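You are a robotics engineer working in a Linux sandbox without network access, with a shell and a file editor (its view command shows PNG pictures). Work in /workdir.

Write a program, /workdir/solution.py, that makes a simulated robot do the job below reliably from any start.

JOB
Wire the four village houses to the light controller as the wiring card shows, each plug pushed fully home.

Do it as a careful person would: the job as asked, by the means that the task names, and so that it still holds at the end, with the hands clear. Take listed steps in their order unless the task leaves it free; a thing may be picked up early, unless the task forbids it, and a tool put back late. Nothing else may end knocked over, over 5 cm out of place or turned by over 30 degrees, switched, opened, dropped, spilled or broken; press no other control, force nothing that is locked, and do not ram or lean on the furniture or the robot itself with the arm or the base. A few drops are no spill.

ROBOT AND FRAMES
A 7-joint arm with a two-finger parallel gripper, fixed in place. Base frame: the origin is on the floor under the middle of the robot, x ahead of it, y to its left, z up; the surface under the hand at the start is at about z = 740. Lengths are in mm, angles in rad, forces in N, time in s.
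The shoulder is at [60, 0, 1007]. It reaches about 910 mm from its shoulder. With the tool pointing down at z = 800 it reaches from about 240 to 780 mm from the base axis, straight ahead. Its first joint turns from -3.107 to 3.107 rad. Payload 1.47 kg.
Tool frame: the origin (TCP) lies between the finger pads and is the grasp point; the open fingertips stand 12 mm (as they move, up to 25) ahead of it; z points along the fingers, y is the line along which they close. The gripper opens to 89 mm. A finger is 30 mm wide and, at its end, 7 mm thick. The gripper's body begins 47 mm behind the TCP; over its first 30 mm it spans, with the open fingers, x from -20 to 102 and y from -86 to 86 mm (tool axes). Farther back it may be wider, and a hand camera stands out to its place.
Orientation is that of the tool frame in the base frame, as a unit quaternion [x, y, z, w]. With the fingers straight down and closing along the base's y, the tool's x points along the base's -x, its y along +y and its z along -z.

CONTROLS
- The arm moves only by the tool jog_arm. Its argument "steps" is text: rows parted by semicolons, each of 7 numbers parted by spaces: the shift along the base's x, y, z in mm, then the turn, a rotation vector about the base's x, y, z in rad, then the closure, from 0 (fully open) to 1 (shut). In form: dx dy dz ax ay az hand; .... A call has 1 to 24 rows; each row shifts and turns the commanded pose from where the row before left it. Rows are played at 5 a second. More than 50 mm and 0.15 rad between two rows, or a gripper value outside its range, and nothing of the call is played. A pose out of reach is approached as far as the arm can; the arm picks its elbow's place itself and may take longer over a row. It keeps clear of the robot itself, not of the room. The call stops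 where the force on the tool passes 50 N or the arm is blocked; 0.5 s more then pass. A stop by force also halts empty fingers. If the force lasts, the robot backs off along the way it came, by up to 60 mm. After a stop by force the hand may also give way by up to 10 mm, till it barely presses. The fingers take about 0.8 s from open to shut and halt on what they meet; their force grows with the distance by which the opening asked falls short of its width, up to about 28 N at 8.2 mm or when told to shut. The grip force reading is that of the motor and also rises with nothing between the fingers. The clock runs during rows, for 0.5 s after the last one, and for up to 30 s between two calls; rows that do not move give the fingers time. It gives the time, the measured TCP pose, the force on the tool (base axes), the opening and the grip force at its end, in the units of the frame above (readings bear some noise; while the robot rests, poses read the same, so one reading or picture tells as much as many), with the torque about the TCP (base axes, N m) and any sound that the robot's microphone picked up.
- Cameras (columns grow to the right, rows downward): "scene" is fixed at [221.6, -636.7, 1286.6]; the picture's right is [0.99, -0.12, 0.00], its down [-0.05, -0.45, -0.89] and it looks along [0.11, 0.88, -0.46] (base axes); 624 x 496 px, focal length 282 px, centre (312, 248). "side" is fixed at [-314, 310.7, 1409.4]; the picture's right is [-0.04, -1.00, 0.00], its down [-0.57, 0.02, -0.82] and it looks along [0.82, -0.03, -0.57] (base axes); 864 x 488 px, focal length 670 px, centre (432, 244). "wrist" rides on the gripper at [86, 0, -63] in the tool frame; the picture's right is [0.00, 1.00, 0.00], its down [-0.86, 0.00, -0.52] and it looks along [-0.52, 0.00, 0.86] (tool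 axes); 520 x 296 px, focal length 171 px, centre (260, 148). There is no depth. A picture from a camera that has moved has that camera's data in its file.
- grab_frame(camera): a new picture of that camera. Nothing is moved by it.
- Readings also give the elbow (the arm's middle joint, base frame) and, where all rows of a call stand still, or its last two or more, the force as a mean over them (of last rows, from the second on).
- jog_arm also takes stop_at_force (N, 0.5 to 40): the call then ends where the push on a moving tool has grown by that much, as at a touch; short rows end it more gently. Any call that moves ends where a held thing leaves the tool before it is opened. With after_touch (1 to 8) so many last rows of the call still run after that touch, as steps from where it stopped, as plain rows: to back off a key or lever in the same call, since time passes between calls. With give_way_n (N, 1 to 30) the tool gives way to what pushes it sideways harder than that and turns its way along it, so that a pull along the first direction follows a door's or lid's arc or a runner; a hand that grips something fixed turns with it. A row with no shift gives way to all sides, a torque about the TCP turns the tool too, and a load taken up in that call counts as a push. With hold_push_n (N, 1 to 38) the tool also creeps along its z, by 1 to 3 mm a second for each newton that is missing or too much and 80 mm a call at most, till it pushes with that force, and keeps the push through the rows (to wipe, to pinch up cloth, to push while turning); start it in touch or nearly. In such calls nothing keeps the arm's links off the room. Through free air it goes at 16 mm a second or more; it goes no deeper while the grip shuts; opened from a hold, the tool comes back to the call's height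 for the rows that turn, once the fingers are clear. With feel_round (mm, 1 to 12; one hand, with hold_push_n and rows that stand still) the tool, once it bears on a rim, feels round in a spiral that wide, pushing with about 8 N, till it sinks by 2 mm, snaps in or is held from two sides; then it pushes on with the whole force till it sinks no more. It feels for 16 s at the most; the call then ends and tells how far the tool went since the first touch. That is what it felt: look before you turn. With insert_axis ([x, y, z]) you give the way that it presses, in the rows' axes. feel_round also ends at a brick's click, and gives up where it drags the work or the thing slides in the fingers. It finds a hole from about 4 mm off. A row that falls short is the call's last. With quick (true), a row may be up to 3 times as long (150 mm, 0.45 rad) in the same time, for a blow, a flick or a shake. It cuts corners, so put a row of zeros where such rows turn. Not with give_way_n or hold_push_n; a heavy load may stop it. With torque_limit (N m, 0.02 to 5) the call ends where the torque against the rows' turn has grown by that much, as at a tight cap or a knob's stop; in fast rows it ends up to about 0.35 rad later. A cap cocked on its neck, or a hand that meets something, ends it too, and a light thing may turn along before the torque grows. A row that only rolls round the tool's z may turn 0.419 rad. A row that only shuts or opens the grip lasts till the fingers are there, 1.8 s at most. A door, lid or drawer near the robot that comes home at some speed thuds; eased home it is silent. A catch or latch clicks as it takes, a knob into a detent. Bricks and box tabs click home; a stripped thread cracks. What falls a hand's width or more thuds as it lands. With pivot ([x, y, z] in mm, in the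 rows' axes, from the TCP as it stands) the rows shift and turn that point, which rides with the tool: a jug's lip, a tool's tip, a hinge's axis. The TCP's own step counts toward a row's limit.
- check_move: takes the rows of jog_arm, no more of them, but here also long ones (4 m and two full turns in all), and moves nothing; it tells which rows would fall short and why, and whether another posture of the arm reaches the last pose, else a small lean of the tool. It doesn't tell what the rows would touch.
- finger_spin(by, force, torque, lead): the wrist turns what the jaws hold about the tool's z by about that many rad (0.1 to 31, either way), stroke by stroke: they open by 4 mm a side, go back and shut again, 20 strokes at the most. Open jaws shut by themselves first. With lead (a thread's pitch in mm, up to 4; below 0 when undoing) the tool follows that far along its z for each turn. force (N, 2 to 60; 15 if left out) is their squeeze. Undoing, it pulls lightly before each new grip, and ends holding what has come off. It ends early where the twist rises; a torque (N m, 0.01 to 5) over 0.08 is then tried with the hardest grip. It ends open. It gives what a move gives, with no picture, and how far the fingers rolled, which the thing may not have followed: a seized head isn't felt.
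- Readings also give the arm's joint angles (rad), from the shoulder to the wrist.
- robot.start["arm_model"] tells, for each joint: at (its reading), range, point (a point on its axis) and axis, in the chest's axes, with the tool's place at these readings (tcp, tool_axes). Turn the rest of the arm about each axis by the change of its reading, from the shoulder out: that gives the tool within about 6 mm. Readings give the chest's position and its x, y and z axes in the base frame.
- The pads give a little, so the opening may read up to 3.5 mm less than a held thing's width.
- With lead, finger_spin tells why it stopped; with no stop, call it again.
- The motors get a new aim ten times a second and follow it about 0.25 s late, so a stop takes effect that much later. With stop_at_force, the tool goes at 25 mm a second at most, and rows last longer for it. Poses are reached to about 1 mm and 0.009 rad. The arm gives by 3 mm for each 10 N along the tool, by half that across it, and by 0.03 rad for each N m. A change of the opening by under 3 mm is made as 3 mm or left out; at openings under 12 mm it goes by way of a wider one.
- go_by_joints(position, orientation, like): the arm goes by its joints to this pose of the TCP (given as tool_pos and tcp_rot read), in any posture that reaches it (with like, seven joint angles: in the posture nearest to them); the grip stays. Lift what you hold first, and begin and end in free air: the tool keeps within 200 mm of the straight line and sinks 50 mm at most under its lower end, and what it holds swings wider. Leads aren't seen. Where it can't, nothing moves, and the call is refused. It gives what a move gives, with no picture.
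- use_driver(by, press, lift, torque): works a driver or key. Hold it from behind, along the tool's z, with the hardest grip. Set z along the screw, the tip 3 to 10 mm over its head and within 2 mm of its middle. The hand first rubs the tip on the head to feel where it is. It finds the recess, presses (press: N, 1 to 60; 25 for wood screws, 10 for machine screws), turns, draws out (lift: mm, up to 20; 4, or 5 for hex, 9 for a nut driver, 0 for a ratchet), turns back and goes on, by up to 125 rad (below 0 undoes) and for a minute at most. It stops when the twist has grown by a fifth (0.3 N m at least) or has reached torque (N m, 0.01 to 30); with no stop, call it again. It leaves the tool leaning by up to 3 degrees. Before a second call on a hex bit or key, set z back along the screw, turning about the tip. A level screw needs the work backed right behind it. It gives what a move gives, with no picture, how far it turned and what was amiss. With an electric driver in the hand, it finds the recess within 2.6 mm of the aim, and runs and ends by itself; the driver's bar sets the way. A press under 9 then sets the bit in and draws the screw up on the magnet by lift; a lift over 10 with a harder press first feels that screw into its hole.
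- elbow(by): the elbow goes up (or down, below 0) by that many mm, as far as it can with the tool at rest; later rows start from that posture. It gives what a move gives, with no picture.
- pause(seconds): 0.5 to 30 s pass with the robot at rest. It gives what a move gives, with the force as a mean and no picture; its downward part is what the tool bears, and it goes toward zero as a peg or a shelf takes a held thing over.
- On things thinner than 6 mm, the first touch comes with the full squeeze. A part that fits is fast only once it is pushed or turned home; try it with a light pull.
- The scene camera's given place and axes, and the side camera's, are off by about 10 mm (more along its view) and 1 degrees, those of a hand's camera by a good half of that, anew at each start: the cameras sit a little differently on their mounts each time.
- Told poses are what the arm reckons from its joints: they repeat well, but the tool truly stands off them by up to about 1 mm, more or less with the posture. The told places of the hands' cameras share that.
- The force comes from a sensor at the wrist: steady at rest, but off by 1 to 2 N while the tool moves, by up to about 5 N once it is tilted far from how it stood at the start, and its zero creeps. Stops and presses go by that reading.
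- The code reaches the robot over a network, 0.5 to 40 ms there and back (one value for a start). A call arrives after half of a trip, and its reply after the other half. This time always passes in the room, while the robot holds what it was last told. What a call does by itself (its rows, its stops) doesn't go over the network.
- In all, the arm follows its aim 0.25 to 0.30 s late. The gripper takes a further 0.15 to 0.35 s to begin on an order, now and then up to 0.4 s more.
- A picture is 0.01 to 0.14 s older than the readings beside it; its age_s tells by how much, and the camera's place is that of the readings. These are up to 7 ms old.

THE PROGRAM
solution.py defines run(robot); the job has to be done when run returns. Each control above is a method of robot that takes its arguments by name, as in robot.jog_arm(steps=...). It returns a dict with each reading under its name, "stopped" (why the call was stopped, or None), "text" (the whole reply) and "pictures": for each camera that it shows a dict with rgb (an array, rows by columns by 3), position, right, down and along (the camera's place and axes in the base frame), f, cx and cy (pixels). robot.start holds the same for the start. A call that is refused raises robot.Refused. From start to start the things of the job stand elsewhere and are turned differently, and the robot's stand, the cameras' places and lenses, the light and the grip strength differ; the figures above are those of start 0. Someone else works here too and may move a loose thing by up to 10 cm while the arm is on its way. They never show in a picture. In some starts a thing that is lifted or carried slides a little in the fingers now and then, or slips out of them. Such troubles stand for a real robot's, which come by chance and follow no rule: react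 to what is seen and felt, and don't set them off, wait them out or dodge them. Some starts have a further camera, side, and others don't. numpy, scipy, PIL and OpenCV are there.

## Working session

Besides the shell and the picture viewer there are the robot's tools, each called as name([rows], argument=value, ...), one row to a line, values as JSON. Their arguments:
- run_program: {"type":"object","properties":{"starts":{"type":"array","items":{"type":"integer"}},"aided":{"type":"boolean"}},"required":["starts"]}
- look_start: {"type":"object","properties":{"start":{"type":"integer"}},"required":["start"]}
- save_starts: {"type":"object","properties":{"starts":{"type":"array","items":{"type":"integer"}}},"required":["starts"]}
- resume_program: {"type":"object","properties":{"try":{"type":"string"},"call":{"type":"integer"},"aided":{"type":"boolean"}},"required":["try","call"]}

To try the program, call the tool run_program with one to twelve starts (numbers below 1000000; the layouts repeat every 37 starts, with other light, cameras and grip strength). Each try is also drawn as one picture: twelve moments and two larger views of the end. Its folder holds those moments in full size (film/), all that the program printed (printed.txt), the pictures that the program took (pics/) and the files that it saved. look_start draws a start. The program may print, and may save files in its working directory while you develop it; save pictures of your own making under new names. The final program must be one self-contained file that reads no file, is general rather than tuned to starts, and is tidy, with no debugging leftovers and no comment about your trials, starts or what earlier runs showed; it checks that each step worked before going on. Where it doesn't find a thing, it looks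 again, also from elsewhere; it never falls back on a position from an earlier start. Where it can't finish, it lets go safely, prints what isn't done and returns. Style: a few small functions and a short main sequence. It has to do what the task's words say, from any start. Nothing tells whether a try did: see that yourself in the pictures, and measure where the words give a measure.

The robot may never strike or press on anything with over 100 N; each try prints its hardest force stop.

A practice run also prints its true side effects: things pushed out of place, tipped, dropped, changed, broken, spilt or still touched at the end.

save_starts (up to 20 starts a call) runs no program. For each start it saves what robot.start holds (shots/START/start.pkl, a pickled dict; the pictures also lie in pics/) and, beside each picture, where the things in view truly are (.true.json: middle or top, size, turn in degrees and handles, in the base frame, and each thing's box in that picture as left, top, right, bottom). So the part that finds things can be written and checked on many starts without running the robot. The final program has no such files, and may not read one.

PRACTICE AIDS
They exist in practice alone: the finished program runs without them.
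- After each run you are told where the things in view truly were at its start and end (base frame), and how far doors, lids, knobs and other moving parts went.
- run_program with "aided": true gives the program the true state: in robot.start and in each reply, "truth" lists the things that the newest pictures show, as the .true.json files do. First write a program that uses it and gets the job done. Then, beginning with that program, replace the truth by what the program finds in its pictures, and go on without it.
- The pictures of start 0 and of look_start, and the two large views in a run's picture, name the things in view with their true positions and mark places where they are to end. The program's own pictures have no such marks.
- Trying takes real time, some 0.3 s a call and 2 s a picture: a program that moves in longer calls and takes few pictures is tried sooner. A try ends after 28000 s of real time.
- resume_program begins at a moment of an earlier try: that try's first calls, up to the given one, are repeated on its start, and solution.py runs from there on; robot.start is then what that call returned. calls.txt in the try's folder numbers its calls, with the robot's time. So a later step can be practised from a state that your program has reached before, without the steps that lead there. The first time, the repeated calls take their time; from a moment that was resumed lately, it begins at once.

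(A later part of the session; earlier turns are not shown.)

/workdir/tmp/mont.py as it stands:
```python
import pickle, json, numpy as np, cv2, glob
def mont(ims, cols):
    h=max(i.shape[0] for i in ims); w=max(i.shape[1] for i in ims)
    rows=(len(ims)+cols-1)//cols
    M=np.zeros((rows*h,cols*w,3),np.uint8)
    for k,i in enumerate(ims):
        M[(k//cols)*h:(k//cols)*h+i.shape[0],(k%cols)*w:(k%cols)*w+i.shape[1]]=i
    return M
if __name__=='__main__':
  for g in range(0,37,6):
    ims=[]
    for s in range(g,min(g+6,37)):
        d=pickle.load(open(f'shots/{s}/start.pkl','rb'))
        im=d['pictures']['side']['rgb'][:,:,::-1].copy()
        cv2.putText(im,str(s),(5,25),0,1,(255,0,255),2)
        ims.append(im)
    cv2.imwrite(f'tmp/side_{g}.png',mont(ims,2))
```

View /workdir/tmp/a.png

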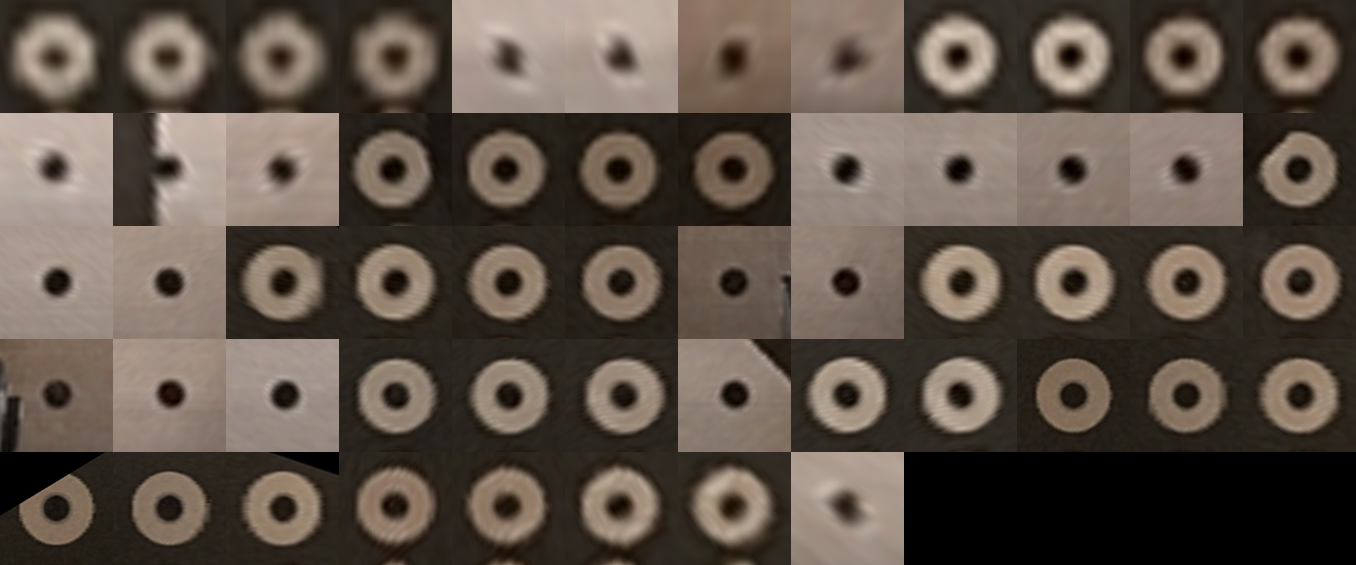

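```bash
cd /workdir; mkdir -p dev; cat > dev/lab.py <<'E'
import numpy as np, pickle, time, os
from scipy.spatial.transform import Rotation as Rot
from scipy.optimize import least_squares
np.set_printoptions(precision=2,suppress=True,linewidth=200)
UP=np.array([0,0,1.])
LOG=[]
class Kin:
    def __init__(s,start):
        m=start['arm_model']; s.q0=np.array(m['at']); s.lim=np.array(m['range'])
        s.pt=np.array(m['point'])+start['chest position']; s.ax=np.array(m['axis']); s.ax/=np.linalg.norm(s.ax,axis=1)[:,None]
        s.tcp=np.array(m['tcp'])+start['chest position']; s.R0=np.array(m['tool_axes']).T
    def fk(s,q):
        R=np.eye(3); t=np.zeros(3); P=[];A=[]
        for i in range(7):
            P.append(R@s.pt[i]+t); A.append(R@s.ax[i])
            Ri=Rot.from_rotvec(s.ax[i]*(q[i]-s.q0[i])).as_matrix()
            t=t+R@(s.pt[i]-Ri@s.pt[i]); R=R@Ri
        return R@s.tcp+t,R@s.R0,np.array(P),np.array(A)
    def ik(s,p,R,side=None):
        best=None; az=np.arctan2(p[1],p[0]-60)
        for j7 in ([-2,2] if side is None else [2*side]):
          for j3 in (-.7,.7):
            def f(q):
                pp,RR,_,_=s.fk(q)
                return np.r_[pp-p,300*Rot.from_matrix(RR@R.T).as_rotvec(),.3*q[2],.3*q[4],3*max(0,abs(q[6])-2.5)]
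            o=least_squares(f,[az-j3,.5,j3,2,0,.7,j7],bounds=(s.lim[:,0]+.03,s.lim[:,1]-.03),max_nfev=60)
            if best is None or o.cost<best.cost: best=o
        return best.x,best.cost
def ori(yaw,tilt=0):
    a=np.array([np.cos(yaw),np.sin(yaw),0])
    z=-UP*np.cos(tilt)+a*np.sin(tilt); x=-a*np.cos(tilt)-UP*np.sin(tilt)
    return np.c_[x,np.cross(z,x),z]
class Arm:
    def __init__(s,robot,start=None):
        s.r=robot; s.last=robot.start; s.grip=0.0; s.K=Kin(start or robot.start); s.ap=s.p; s.aR=s.R
    @property
    def p(s): return np.array(s.last['tool_pos'],float)
    @property
    def R(s): return Rot.from_quat(s.last['tcp_rot']).as_matrix()
    def show(s,tag):
        l=s.last
        extra=[x for x in l['text'].split('\n') if x.split(':')[0] not in ('t','tool_pos','tcp_rot','ft_force','moment','grip_width','grasp_force','joint angles','elbow','chest position','chest axes',"joints allow a turn about the tool's z of")]
        print(tag,'t',l['t'],'aim',s.ap,'err',s.p-s.ap,Rot.from_matrix(s.R@s.aR.T).as_rotvec()*1000,'F',l['ft_force'],'M',l['moment'],'w',l['grip_width'],l['grasp_force'],'q',l['joint angles'],l['stopped'],extra)
    def move(s,p=None,R=None,width=None,step=40,n=1,tag='move',**kw):
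        if width is not None: s.grip=1-width/88.9
        p=s.ap if p is None else np.array(p,float); R=s.aR if R is None else R
        d=p-s.ap; w=Rot.from_matrix(R@s.aR.T).as_rotvec()
        n=int(max(n,np.ceil(np.linalg.norm(d)/step),np.ceil(np.linalg.norm(w)/0.14)))
        row=' '.join('%.4f'%x for x in [*(d/n),*(w/n),s.grip])
        s.last=s.r.jog_arm(steps=';'.join([row]*n),**kw); s.ap=p; s.aR=R
        s.show(tag)
        if s.last['stopped'] or 'hold_push_n' in kw: s.ap=s.p
        return s.last
    def go(s,p,R,side=None):
        q,c=s.K.ik(np.array(p,float),R,side); print('ik',q,c)
        s.last=s.r.go_by_joints(position=[float(x) for x in p],orientation=[float(x) for x in Rot.from_matrix(R).as_quat()],like=[float(x) for x in q])
        s.ap=np.array(p,float); s.aR=R; s.show('go')
    def pic(s,tag,cam='wrist'):
        r=s.r.grab_frame(camera=cam)
        LOG.append((tag,dict(r),dict(s.last)))
        pickle.dump(LOG,open('log.pkl','wb'))
        return r
E
cat > solution.py <<'E'
import sys; sys.path.insert(0,'/workdir/dev')
from lab import *
def run(robot):
    A=Arm(robot)
    a=-.7887; u=np.array([np.cos(a),np.sin(a),0]); n=np.array([-u[1],u[0],0]); c=np.array([510.1,397.05,740]); yaw=a+np.pi/2
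    sd=robot.start['pictures']['side']
    P=sd['position']+sd['along']*560+sd['down']*110
    z=sd['down']; x=sd['right']
    try:
        A.go(P,np.c_[x,np.cross(z,x),z]); A.move(width=14,n=4); A.pic('prof','side')
        y=-sd['right']; A.go(P,np.c_[np.cross(y,z),y,z]); A.pic('prof2','side')
        A.move(width=30,n=4); A.pic('prof3','side')
    except robot.Refused as e: print(e)
    A.go(c-n*100+UP*230,ori(yaw,.5)); A.move(width=88,n=4);A.pic('tilt1')
    A.go(c-n*130+UP*120,ori(yaw,.5)); A.pic('tilt2')
    A.go(c-n*80+UP*200+u*120,ori(yaw+1.2,.4)); A.pic('tilt3')
    A.go(c-n*80+UP*200-u*120,ori(yaw-1.2,.4)); A.pic('tilt4')
    py=np.radians(-44); d=np.array([np.cos(py),np.sin(py),0])
    G=np.array([427,300,0.])-d*3
    A.go(G+UP*830,ori(py),side=-1); A.move(width=26,n=4); A.pic('above')
    A.move(G+UP*778); A.pic('above2')
    A.move(G+UP*755,step=2,stop_at_force=4,tag='touch'); A.move(A.ap+UP*1.5); A.pic('down')
    A.move(width=0,n=5,tag='grip'); A.pic('grip')
    A.move(A.ap+UP*60,step=20); A.pic('lift'); A.pic('lift','side')
    h=A.ap[2]-60-747
    T=c-u*23+UP*(40+h)
    A.go(T-n*70+UP*20,ori(yaw),side=-1); A.pic('front');A.pic('front','side')
    A.move(T-n*40); A.pic('front2');A.pic('front2','side')
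    A.move(T-n*5,step=2,stop_at_force=6,tag='ins'); A.pic('ins');A.pic('ins','side')
E
```

```text
(no output)
```

run_program(starts=[0], aided=true)

```text
start 0: the program ran to its end; ended at 57 s after 38 calls; force stops 0; side effects: vl white lead a is still touched; picture: runs/004_start0/film.png
truly, at the start (base frame, mm): white lead middle [332.0, 421.0, 742.0]; white plug middle [427.0, 300.0, 746.0], turned 46.0 degrees; white plug middle [457.0, 333.0, 746.0], turned 46.0 degrees; green lead middle [553.0, 145.0, 742.0]; green plug middle [401.0, 156.0, 746.0], turned 78.0 degrees; green plug middle [410.0, 199.0, 746.0], turned 78.0 degrees; red lead middle [252.0, 569.0, 742.0]; red plug middle [374.0, 475.0, 746.0], turned 49.0 degrees; red plug middle [377.0, 490.0, 746.0], turned 57.0 degrees; blue lead middle [643.0, 189.0, 743.0]; blue plug middle [498.0, 228.0, 746.0], turned 71.0 degrees; blue plug middle [512.0, 270.0, 746.0], turned 71.0 degrees
truly, at the end (base frame, mm): white lead middle [329.0, 364.0, 749.0]; white plug middle [477.0, 395.0, 779.0], turned 134.0 degrees; white plug middle [457.0, 359.0, 746.0], turned 64.0 degrees; green lead middle [553.0, 145.0, 742.0]; green plug middle [401.0, 156.0, 746.0], turned 78.0 degrees; green plug middle [410.0, 199.0, 746.0], turned 78.0 degrees; red lead middle [252.0, 569.0, 742.0]; red plug middle [374.0, 475.0, 746.0], turned 49.0 degrees; red plug middle [377.0, 490.0, 746.0], turned 57.0 degrees; blue lead middle [644.0, 188.0, 743.0]; blue plug middle [498.0, 228.0, 746.0], turned 71.0 degrees; blue plug middle [515.0, 271.0, 746.0], turned 68.0 degrees; wiring card middle [679.0, 567.0, 917.0], turned -42.0 degrees
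2, 0.717, -1.682] None []
move t 44.1 aim [424.84 302.08 830.  ] err [-0.04 -0.28 -0.3 ] [ 0.36 -4.46 -0.87] F [0.3, -0.4, 0.0] M [0.06, 0.05, 0.0] w 25.7 0.2 q [0.686, 0.209, 0.005, 2.211, -0.003, 0.717, -1.681] None ['mean force: [0.23, -0.42, 0.04]']
move t 45.1 aim [424.84 302.08 778.  ] err [ 0.26  0.02 -0.1 ] [-1.85  0.75 -0.87] F [0.3, -0.4, -0.2] M [0.07, 0.06, 0.0] w 25.7 0.1 q [0.679, 0.33, 0.012, 2.227, -0.009, 0.586, -1.676] None []
touch t 47.4 aim [424.84 302.08 755.  ] err [0.06 0.12 9.6 ] [-1.85  0.75 -0.87] F [0.2, -0.5, 0.6] M [0.07, 0.06, 0.0] w 25.7 0.0 q [0.675, 0.361, 0.016, 2.229, -0.01, 0.553, -1.674] stopped in row 9: the force on the tool changed by as much as was asked; the commanded pose now lies on the row's line, as far along as the tool got ["stopped in row 9: the force on the tool changed by as much as was asked; the commanded pose now lies on the row's line, as far along as the tool got"]
move t 48.1 aim [424.9 302.2 766.1] err [ 0.   0.1 -0.1] [ 0.    0.   -0.87] F [0.4, -0.2, 0.2] M [0.03, 0.06, -0.01] w 25.7 0.0 q [0.675, 0.358, 0.016, 2.229, -0.01, 0.555, -1.674] None []
grip t 50.5 aim [424.9 302.2 766.1] err [ 0.   0.1 -0.1] [ 0.    0.   -0.87] F [0.4, -0.3, 0.1] M [0.05, 0.08, -0.01] w 12.9 27.5 q [0.675, 0.358, 0.016, 2.229, -0.01, 0.555, -1.674] None ['mean force: [0.45, -0.3, 0.12]']
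move t 51.7 aim [424.9 302.2 826.1] err [-0.4  0.2 -0.3] [-1.85  0.75 -0.87] F [0.3, -0.2, -0.4] M [0.04, 0.05, -0.01] w 12.9 28.3 q [0.665, 0.222, 0.028, 2.208, -0.01, 0.714, -1.674] None []
ik [-0.29  0.91  1.26  1.91 -0.98  1.13 -2.54] 0.12330168116112086
go t 54.1 aim [444.23 364.03 819.1 ] err [0.17 0.17 0.5 ] [ 5.55  2.29 -2.51] F [0.2, -0.1, -0.3] M [0.03, 0.04, -0.01] w 13.3 27.8 q [-0.281, 0.883, 1.243, 1.916, -0.955, 1.101, -2.557] None []
move t 54.9 aim [465.51 385.18 799.1 ] err [ 0.49  0.72 -0.2 ] [-3.37  2.94 -4.36] F [-0.1, -0.1, -0.4] M [0.02, -0.02, -0.01] w 13.3 27.9 q [-0.157, 0.955, 1.155, 1.782, -0.983, 1.115, -2.571] None []
ins t 57.2 aim [490.34 409.84 799.1 ] err [-15.34 -15.74  -0.6 ] [-3.37  2.94 -4.36] F [0.3, -0.3, -0.6] M [0.04, 0.04, -0.01] w 12.9 28.3 q [-0.119, 0.974, 1.138, 1.726, -0.979, 1.131, -2.587] stopped in row 9: the force on the tool changed by as much as was asked; the commanded pose now lies on the row's line, as far along as the tool got ["stopped in row 9: the force on the tool changed by as much as was asked; the commanded pose now lies on the row's line, as far along as the tool got"]
```

```bash
cd /workdir; head -24 runs/004_start0/printed.txt | cut -c1-260; cat > tmp/show.py <<'E'
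import pickle, numpy as np, cv2,sys
from mont import mont
L=pickle.load(open(sys.argv[1]+'/log.pkl','rb')); cam=sys.argv[2]; tags=sys.argv[3].split(','); sc=float(sys.argv[4]); cols=int(sys.argv[5])
crop=list(map(int,sys.argv[6].split(','))) if len(sys.argv)>6 else None
ims=[]
for tag,r,l in L:
    for c,p in r['pictures'].items():
        if c==cam and (tag in tags or tags==['all']):
            im=p['rgb'][:,:,::-1]
            if crop: im=im[crop[1]:crop[3],crop[0]:crop[2]]
            im=cv2.resize(im,None,fx=sc,fy=sc,interpolation=cv2.INTER_CUBIC)
            cv2.putText(im,tag,(5,20),0,.7,(255,0,255),2); ims.append(im)
cv2.imwrite('tmp/%s.png'%cam,mont(ims,cols))
E
python3 tmp/show.py runs/004_start0 side prof,prof2,prof3,lift,front2,ins 1 2; python3 tmp/show.py runs/004_start0 wrist down,grip,lift,front,front2,ins 3 3 170,130,350,296
```

```text
ik [ 0.96 -0.47  0.09  2.44  0.57  1.5   2.51] 0.015004164238102843
go t 6.5 aim [  83.47  294.24 1000.15] err [ 0.03 -0.24  0.45] [ 0.27 -3.72 -0.3 ] F [0.1, -0.2, 0.4] M [0.03, -0.01, -0.03] w 88.9 0.1 q [0.915, -0.475, 0.129, 2.44, 0.576, 1.513, 2.498] None []
move t 8.6 aim [  83.47  294.24 1000.15] err [ 0.03 -0.34  0.45] [ 0.27 -3.72 -0.3 ] F [0.1, -0.2, 0.3] M [0.03, -0.01, -0.03] w 14.4 0.0 q [0.915, -0.473, 0.129, 2.44, 0.576, 1.513, 2.496] None ['mean force: [0.05, -0.22, 0.35]']
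ik [ 1.58 -0.53 -0.44  2.47  0.37  1.37 -1.99] 0.014639120801042784
go t 14.6 aim [  83.47  294.24 1000.15] err [0.53 0.26 0.25] [ 1.98 -2.62  0.87] F [0.0, -0.1, 0.1] M [0.01, -0.01, -0.01] w 14.4 0.1 q [1.553, -0.524, -0.412, 2.464, 0.375, 1.379, -2.0] None []
move t 16.4 aim [  83.47  294.24 1000.15] err [0.53 0.16 0.25] [ 1.98 -2.62  0.87] F [0.0, -0.1, -0.1] M [0.01, 0.0, -0.01] w 30.0 0.0 q [1.553, -0.524, -0.412, 2.464, 0.375, 1.379, -2.0] None ['mean force: [-0.04, -0.13, -0.02]']
ik [-0.42 -0.37  1.1   2.38  0.74  0.53  2.52] 0.08116506973219378
go t 22.4 aim [439.16 326.57 970.  ] err [ 0.44 -0.37  0.  ] [-0.96 -1.38  3.41] F [0.1, -0.2, -0.3] M [0.05, 0.01, 0.03] w 30.4 0.0 q [-0.394, -0.358, 1.077, 2.381, 0.721, 0.524, 2.531] None []
move t 24.6 aim [439.16 326.57 970.  ] err [ 0.14 -0.17 -0.1 ] [ 0.22 -0.36 -2.7 ] F [0.2, 0.1, -0.2] M [0.01, 0.03, 0.03] w 88.5 0.0 q [-0.396, -0.361, 1.08, 2.381, 0.721, 0.522, 2.541] None ['mean force: [0.2, 0.0, -0.24]']
ik [-0.9   0.23  1.45  2.56 -0.95  0.12 -2.51] 0.13555966922761004
go t 31.1 aim [417.87 305.43 860.  ] err [0.13 0.17 0.  ] [-2.44  2.2   3.79] F [0.0, -1.0, -0.5] M [0.15, -0.01, 0.07] w 88.5 0.1 q [-0.899, 0.265, 1.45, 2.545, -1.009, 0.143, -2.47] None []
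ik [0.23 0.28 0.12 1.8  0.41 1.12 1.32] 0.008151068512326892
go t 36.4 aim [537.92 255.54 940.  ] err [-0.22  0.46  0.4 ] [-4.36 -0.01  0.25] F [0.1, -0.3, -0.2] M [0.05, 0.02, 0.01] w 88.5 0.0 q [0.215, 0.283, 0.141, 1.799, 0.396, 1.122, 1.326] None []
ik [ 1.21  0.19 -0.13  1.93 -0.44  1.04 -1.41] 0.009434149028299829
go t 40.4 aim [368.77 425.8  940.  ] err [-0.07  0.4   0.5 ] [ 3.08 -3.86  3.59] F [0.0, -0.4, 0.1] M [0.07, 0.01, 0.01] w 88.5 0.0 q [1.236, 0.192, -0.15, 1.932, -0.438, 1.033, -1.407] None []
ik [ 0.69  0.21  0.    2.21  0.    0.72 -1.68] 1.5014664688165765e-10
go t 41.9 aim [424.84 302.08 830.  ] err [ 0.36 -0.38 -0.3 ] [ 2.96 -3.35 -0.87] F [0.2, -0.5, 0.0] M [0.08, 0.03, 0.0] w 88.5 0.0 q [0.684, 0.211, 0.005, 2.21, -0.002, 0.717, -1.682] None []
move t 44.1 aim [424.84 302.08 830.  ] err [-0.04 -0.28 -0.3 ] [ 0.36 -4.46 -0.87] F [0.3, -0.4, 0.0] M [0.06, 0.05, 0.0] w 25.7 0.2 q [0.686, 0.209, 0.005, 2.211, -0.003, 0.717, -1.681] None ['mean force: [0.23, -0.42, 0.04]']
move t 45.1 aim [424.84 302.08 778.  ] err [ 0.26  0.02 -0.1 ] [-1.85  0.75 -0.87] F [0.3, -0.4, -0.2] M [0.07, 0.06, 0.0] w 25.7 0.1 q [0.679, 0.33, 0.012, 2.227, -0.009, 0.586, -1.676] None []
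touch t 47.4 aim [424.84 302.08 755.  ] err [0.06 0.12 9.6 ] [-1.85  0.75 -0.87] F [0.2, -0.5, 0.6] M [0.07, 0.06, 0.0] w 25.7 0.0 q [0.675, 0.361, 0.016, 2.229, -0.01, 0.553, -1.674] stopped in row 9: the force on the tool changed by as much as was asked; the
move t 48.1 aim [424.9 302.2 766.1] err [ 0.   0.1 -0.1] [ 0.    0.   -0.87] F [0.4, -0.2, 0.2] M [0.03, 0.06, -0.01] w 25.7 0.0 q [0.675, 0.358, 0.016, 2.229, -0.01, 0.555, -1.674] None []
grip t 50.5 aim [424.9 302.2 766.1] err [ 0.   0.1 -0.1] [ 0.    0.   -0.87] F [0.4, -0.3, 0.1] M [0.05, 0.08, -0.01] w 12.9 27.5 q [0.675, 0.358, 0.016, 2.229, -0.01, 0.555, -1.674] None ['mean force: [0.45, -0.3, 0.12]']
move t 51.7 aim [424.9 302.2 826.1] err [-0.4  0.2 -0.3] [-1.85  0.75 -0.87] F [0.3, -0.2, -0.4] M [0.04, 0.05, -0.01] w 12.9 28.3 q [0.665, 0.222, 0.028, 2.208, -0.01, 0.714, -1.674] None []
ik [-0.29  0.91  1.26  1.91 -0.98  1.13 -2.54] 0.12330168116112086
```

View /workdir/tmp/side.png

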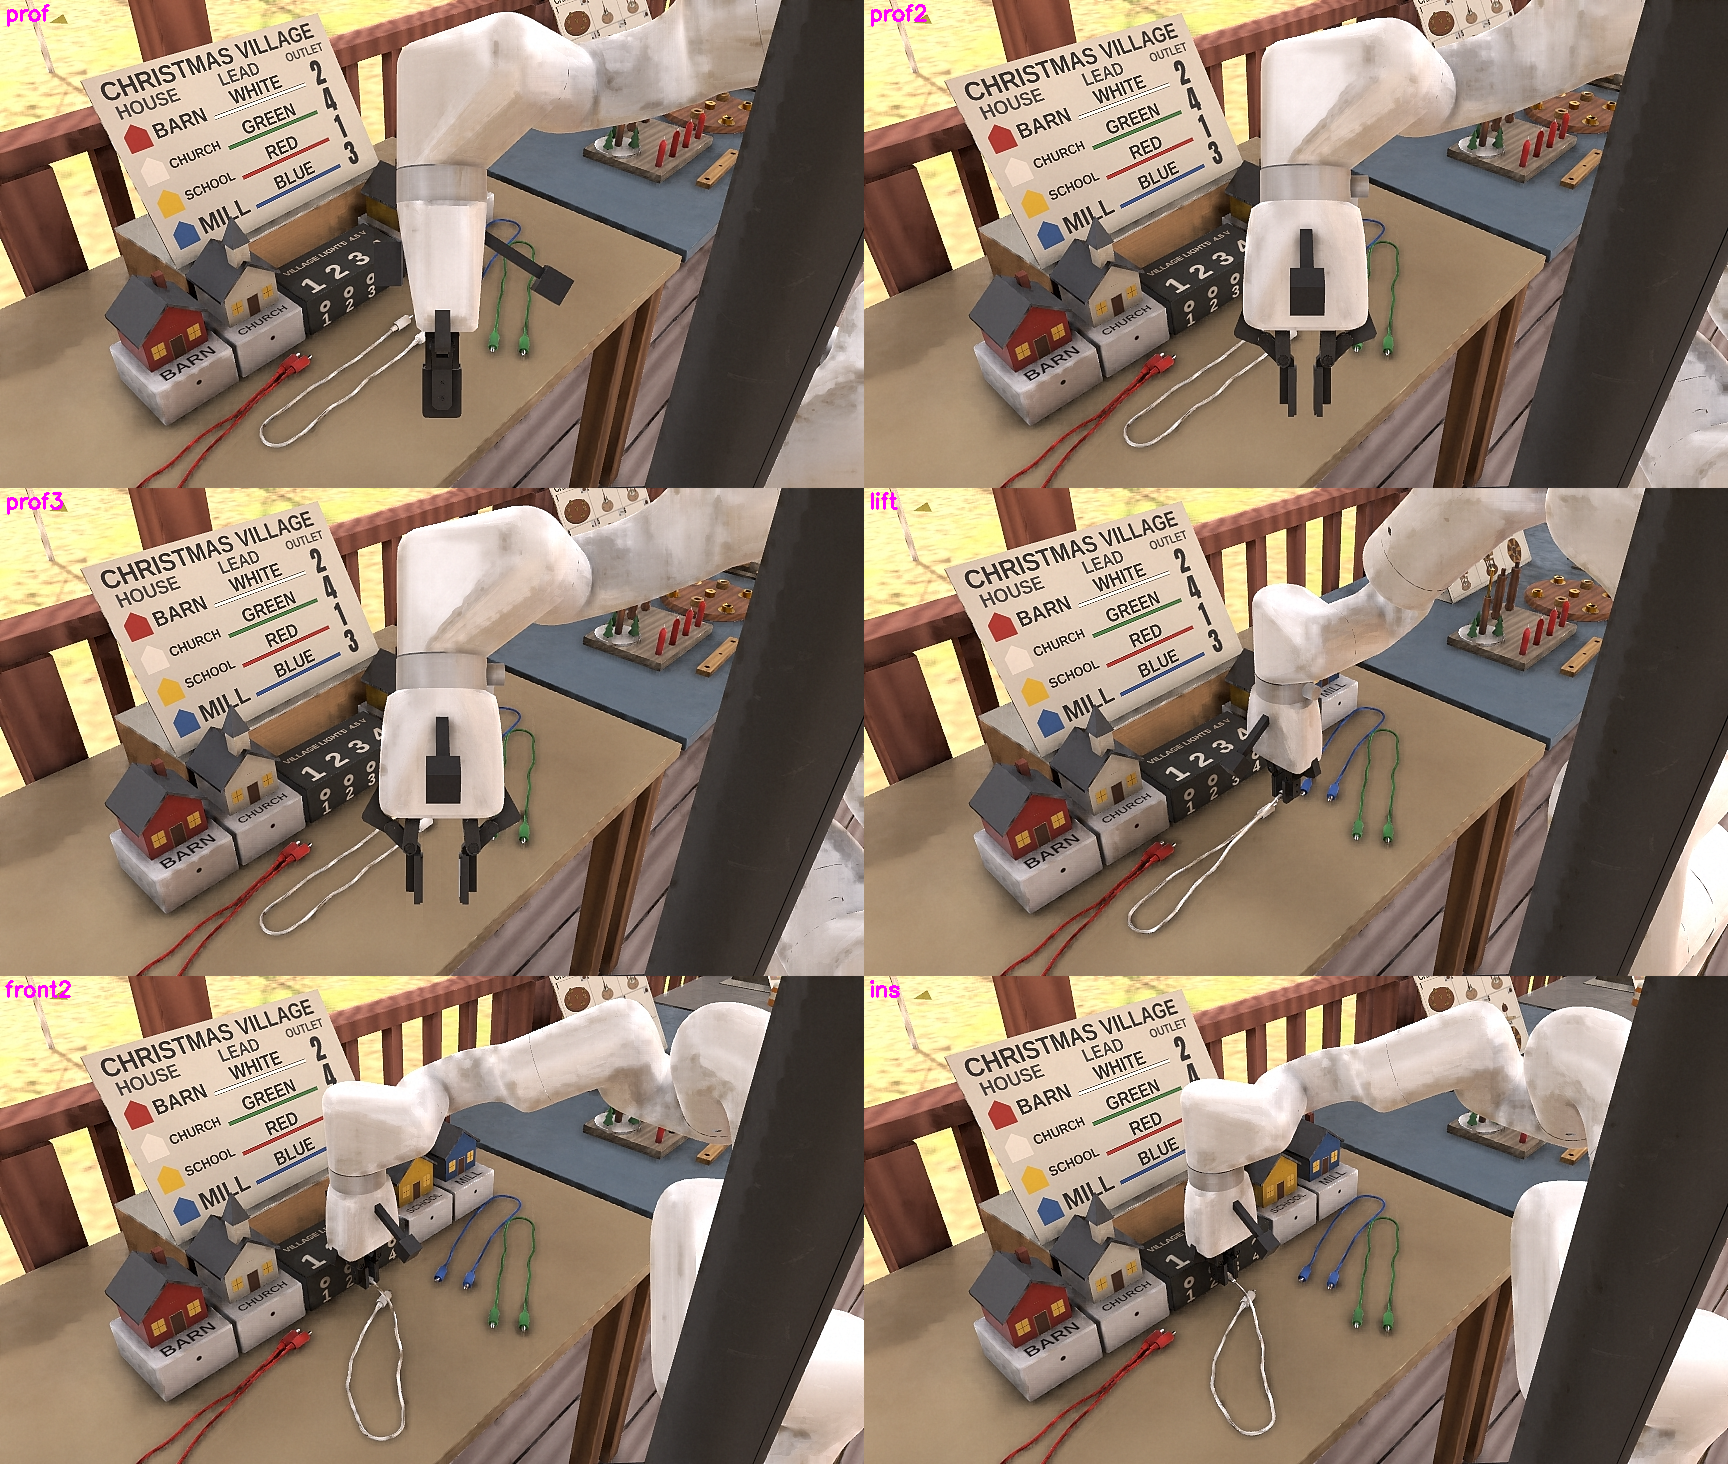

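View /workdir/tmp/wrist.png

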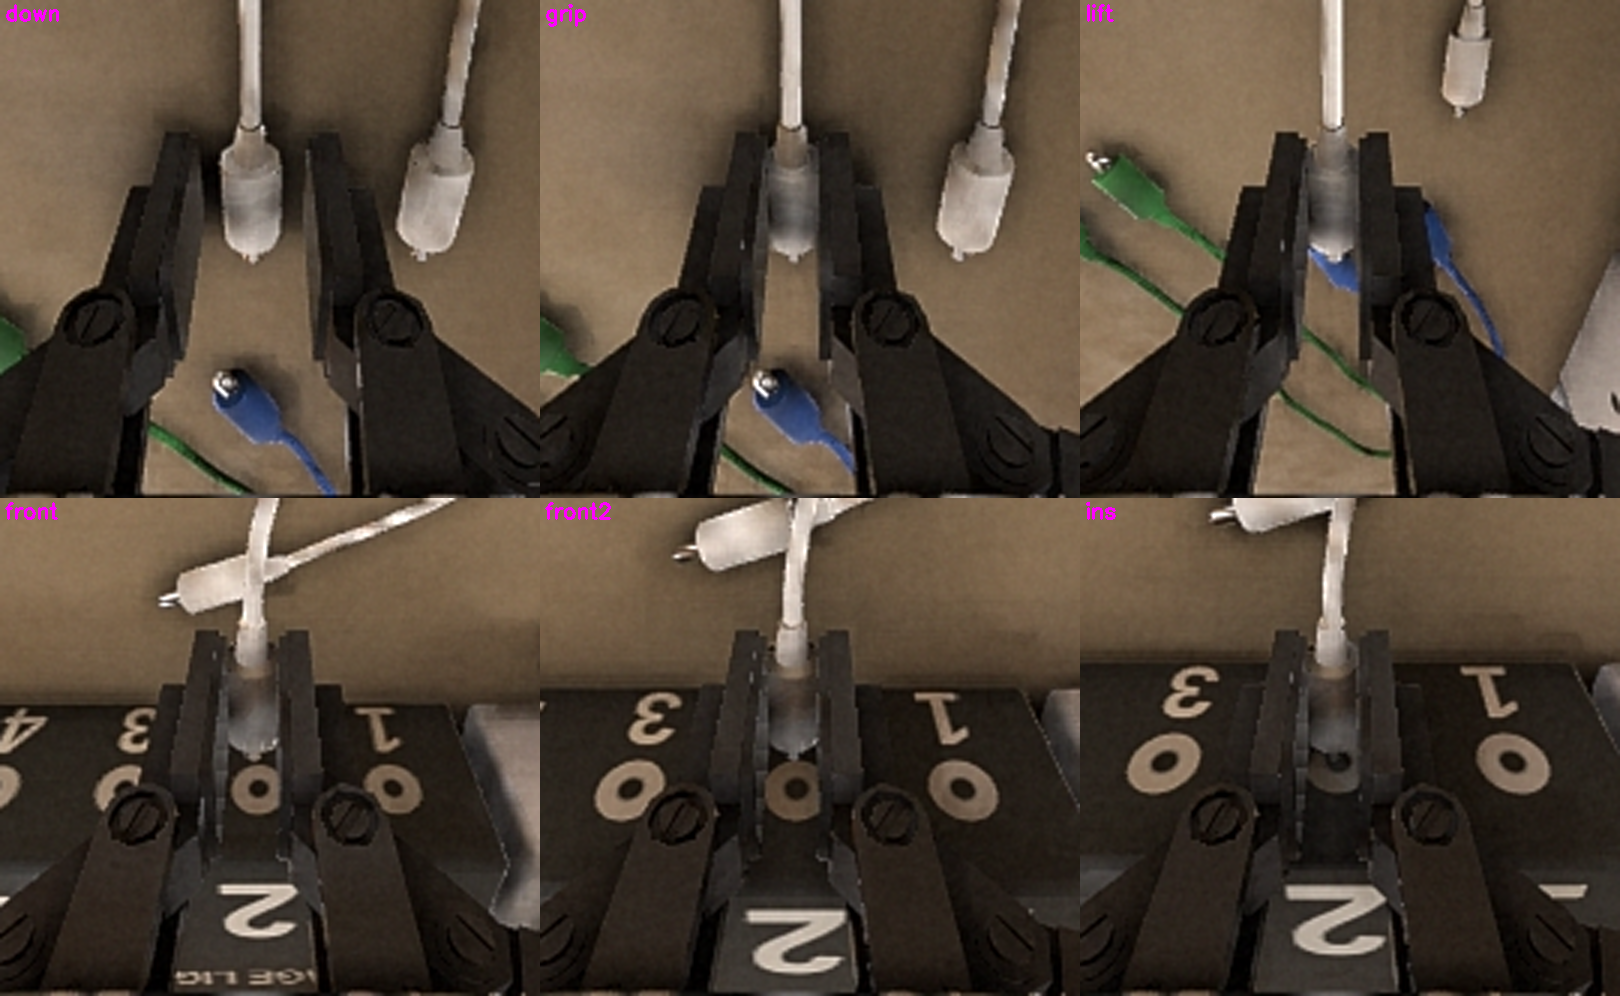

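```bash
cd /workdir; tail -6 runs/004_start0/calls.txt; cat > solution.py <<'E'
import sys; sys.path.insert(0,'/workdir/dev')
from lab import *
def run(robot):
    A=Arm(robot,pickle.load(open('/workdir/shots/0/start.pkl','rb'))); A.grip=1
    a=-.7887; u=np.array([np.cos(a),np.sin(a),0]); n=np.array([-u[1],u[0],0]); c=np.array([510.1,397.05,740]); yaw=a+np.pi/2
    def rel(tag):
        d=A.p-c; print(tag,'tcp u,n,z',d@u,d@n,d[2], [(np.array(t['centre'])-c)@np.c_[u,n,UP] for t in A.last['truth'] if t['name']=='white plug'])
    rel('start')
    A.move(n=10,hold_push_n=12,feel_round=4,insert_axis=list(n),tag='feel'); rel('feel'); A.pic('feel')
    for F in (20,28,36):
        A.move(n=8,hold_push_n=F,insert_axis=list(n),tag='push'); A.pic('push%d'%F); rel('push')
    A.move(width=24,n=4); A.pic('open'); rel('open')
    A.move(A.ap-n*25); A.move(A.ap+UP*60); A.pic('up');A.pic('up','side'); rel('up')
    A.move(A.ap+n*60,width=60);A.pic('up2')
E
```

```text
33 54.9 s jog_arm
34 54.9 s grab_frame
35 55.0 s grab_frame
36 57.2 s jog_arm
37 57.3 s grab_frame
38 57.3 s grab_frame
```

resume_program(try="004_start0", call=36, aided=true)

```text
start 0: the program ran to its end; ended at 86 s after 16 calls; force stops 0; side effects: none; picture: runs/005_start0/film.png
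truly, at the start (base frame, mm): white lead middle [332.0, 421.0, 742.0]; white plug middle [427.0, 300.0, 746.0], turned 46.0 degrees; white plug middle [457.0, 333.0, 746.0], turned 46.0 degrees; green lead middle [553.0, 145.0, 742.0]; green plug middle [401.0, 156.0, 746.0], turned 78.0 degrees; green plug middle [410.0, 199.0, 746.0], turned 78.0 degrees; red lead middle [252.0, 569.0, 742.0]; red plug middle [374.0, 475.0, 746.0], turned 49.0 degrees; red plug middle [377.0, 490.0, 746.0], turned 57.0 degrees; blue lead middle [643.0, 189.0, 743.0]; blue plug middle [498.0, 228.0, 746.0], turned 71.0 degrees; blue plug middle [512.0, 270.0, 746.0], turned 71.0 degrees
truly, at the end (base frame, mm): white lead middle [333.0, 364.0, 750.0]; white plug middle [482.0, 402.0, 781.0], turned 134.0 degrees; white plug middle [457.0, 359.0, 746.0], turned 64.0 degrees; green lead middle [553.0, 145.0, 742.0]; green plug middle [401.0, 156.0, 746.0], turned 78.0 degrees; green plug middle [410.0, 199.0, 746.0], turned 78.0 degrees; red lead middle [252.0, 569.0, 742.0]; red plug middle [374.0, 475.0, 746.0], turned 49.0 degrees; red plug middle [377.0, 490.0, 746.0], turned 57.0 degrees; blue lead middle [644.0, 188.0, 743.0]; blue plug middle [498.0, 228.0, 746.0], turned 71.0 degrees; blue plug middle [515.0, 271.0, 746.0], turned 68.0 degrees; wiring card middle [679.0, 567.0, 917.0], turned -42.0 degrees
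 1.0]', 'stopped in row 10: it sank and bears again, or is held from two sides; the commanded pose is now the measured one']
feel tcp u,n,z -25.008546818853254 -17.724984795740376 60.700000000000045 [array([-23.32, -16.45,  41.  ]), array([-10.43, -64.49,   6.  ])]
push t 75.7 aim [479.9 402.3 800.7] err [ 0.7  0.4 -0.1] [-88.89  11.08   5.33] F [-13.2, -16.3, 6.8] M [0.0, 0.05, 0.01] w 12.9 27.7 q [0.012, 0.981, 1.073, 1.587, -0.937, 1.246, -2.618] None ['mean force: [-12.02, -13.91, 5.99]', 'heard: snap']
push tcp u,n,z -24.798984162331884 -16.946471152319948 60.60000000000002 [array([-23.32, -16.45,  41.  ]), array([-10.43, -64.49,   6.  ])]
push t 77.9 aim [480.6 402.7 800.6] err [0. 0. 0.] [-90.74  10.31   5.34] F [-19.0, -22.3, 9.4] M [0.08, -0.02, -0.01] w 12.9 28.0 q [0.014, 0.981, 1.072, 1.585, -0.935, 1.248, -2.618] None ['mean force: [-18.27, -21.3, 9.01]']
push tcp u,n,z -24.798984162331884 -16.946471152319948 60.60000000000002 [array([-23.32, -16.45,  41.  ]), array([-10.43, -64.49,   6.  ])]
push t 80.0 aim [480.6 402.7 800.6] err [0. 0. 0.] [-90.74  10.31   5.34] F [-22.0, -25.7, 10.8] M [0.16, -0.08, -0.03] w 12.9 28.2 q [0.016, 0.981, 1.07, 1.583, -0.935, 1.248, -2.618] None ['mean force: [-23.05, -26.74, 11.38]']
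push tcp u,n,z -24.798984162331884 -16.946471152319948 60.60000000000002 [array([-23.32, -16.45,  41.  ]), array([-10.43, -64.49,   6.  ])]
move t 82.6 aim [480.6 402.7 800.6] err [-0.1 -0.1  0. ] [-87.38   7.37   5.34] F [-0.2, -0.7, -0.2] M [0.05, -0.02, -0.01] w 23.8 0.1 q [0.009, 0.976, 1.072, 1.593, -0.935, 1.241, -2.618] None ['mean force: [-0.22, -0.82, -0.16]']
open tcp u,n,z -24.798517212969976 -17.087891737661298 60.60000000000002 [array([-23.32, -16.45,  41.  ]), array([-10.43, -64.49,   6.  ])]
move t 83.4 aim [462.86 385.08 800.6 ] err [ 8.04  8.22 -0.5 ] [-79.51   4.1    2.72] F [0.1, -0.4, -0.2] M [0.05, 0.03, -0.01] w 23.8 0.1 q [-0.038, 0.946, 1.089, 1.672, -0.937, 1.204, -2.595] None []
move t 84.3 aim [462.86 385.08 860.6 ] err [ 8.34  8.62 -0.2 ] [-79.51   4.1    2.72] F [-0.1, -0.4, -0.2] M [0.05, -0.01, -0.01] w 23.8 0.1 q [-0.063, 0.86, 1.157, 1.634, -0.85, 1.299, -2.641] None []
up tcp u,n,z -25.03886599171532 -29.958098902449148 120.39999999999998 [array([-23.32, -16.45,  41.  ]), array([-10.43, -64.49,   6.  ])]
move t 85.9 aim [505.43 427.37 860.6 ] err [8.47 8.53 0.2 ] [-79.51   4.1    2.72] F [0.2, -0.2, 0.0] M [0.03, 0.04, -0.01] w 59.7 0.1 q [0.157, 0.99, 1.058, 1.29, -0.873, 1.405, -2.721] None []
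```

```bash
cd /workdir; head -3 runs/005_start0/printed.txt; python3 tmp/show.py runs/005_start0 wrist all 2.4 3 150,100,370,296; python3 tmp/show.py runs/004_start0 wrist tilt1,tilt2,tilt3,tilt4 1.7 2 ; cp tmp/wrist.png tmp/b.png; python3 tmp/show.py runs/005_start0 wrist all 2.4 3 150,100,370,296
```

```text
start tcp u,n,z -22.43262457418204 -26.908917754413803 58.39999999999998 [array([-21.87, -24.93,  39.  ]), array([-10.43, -64.49,   6.  ])]
feel t 73.5 aim [475.2 394.  798.4] err [4.7 8.3 2.3] [-78.79   2.24   0.87] F [-0.9, -0.3, -0.3] M [0.06, 0.0, -0.01] w 12.9 28.1 q [-0.003, 0.974, 1.08, 1.609, -0.944, 1.227, -2.606] stopped in row 10: it sank and bears again, or is held from two sides; the commanded pose is now the measured one ['mean force: [-5.53, -5.88, 0.39]', 'the tool went since the first touch: [3.6, 5.3, 1.0]', 'stopped in row 10: it sank and bears again, or is held from two sides; the commanded pose is now the measured one']
feel tcp u,n,z -25.008546818853254 -17.724984795740376 60.700000000000045 [array([-23.32, -16.45,  41.  ]), array([-10.43, -64.49,   6.  ])]
```

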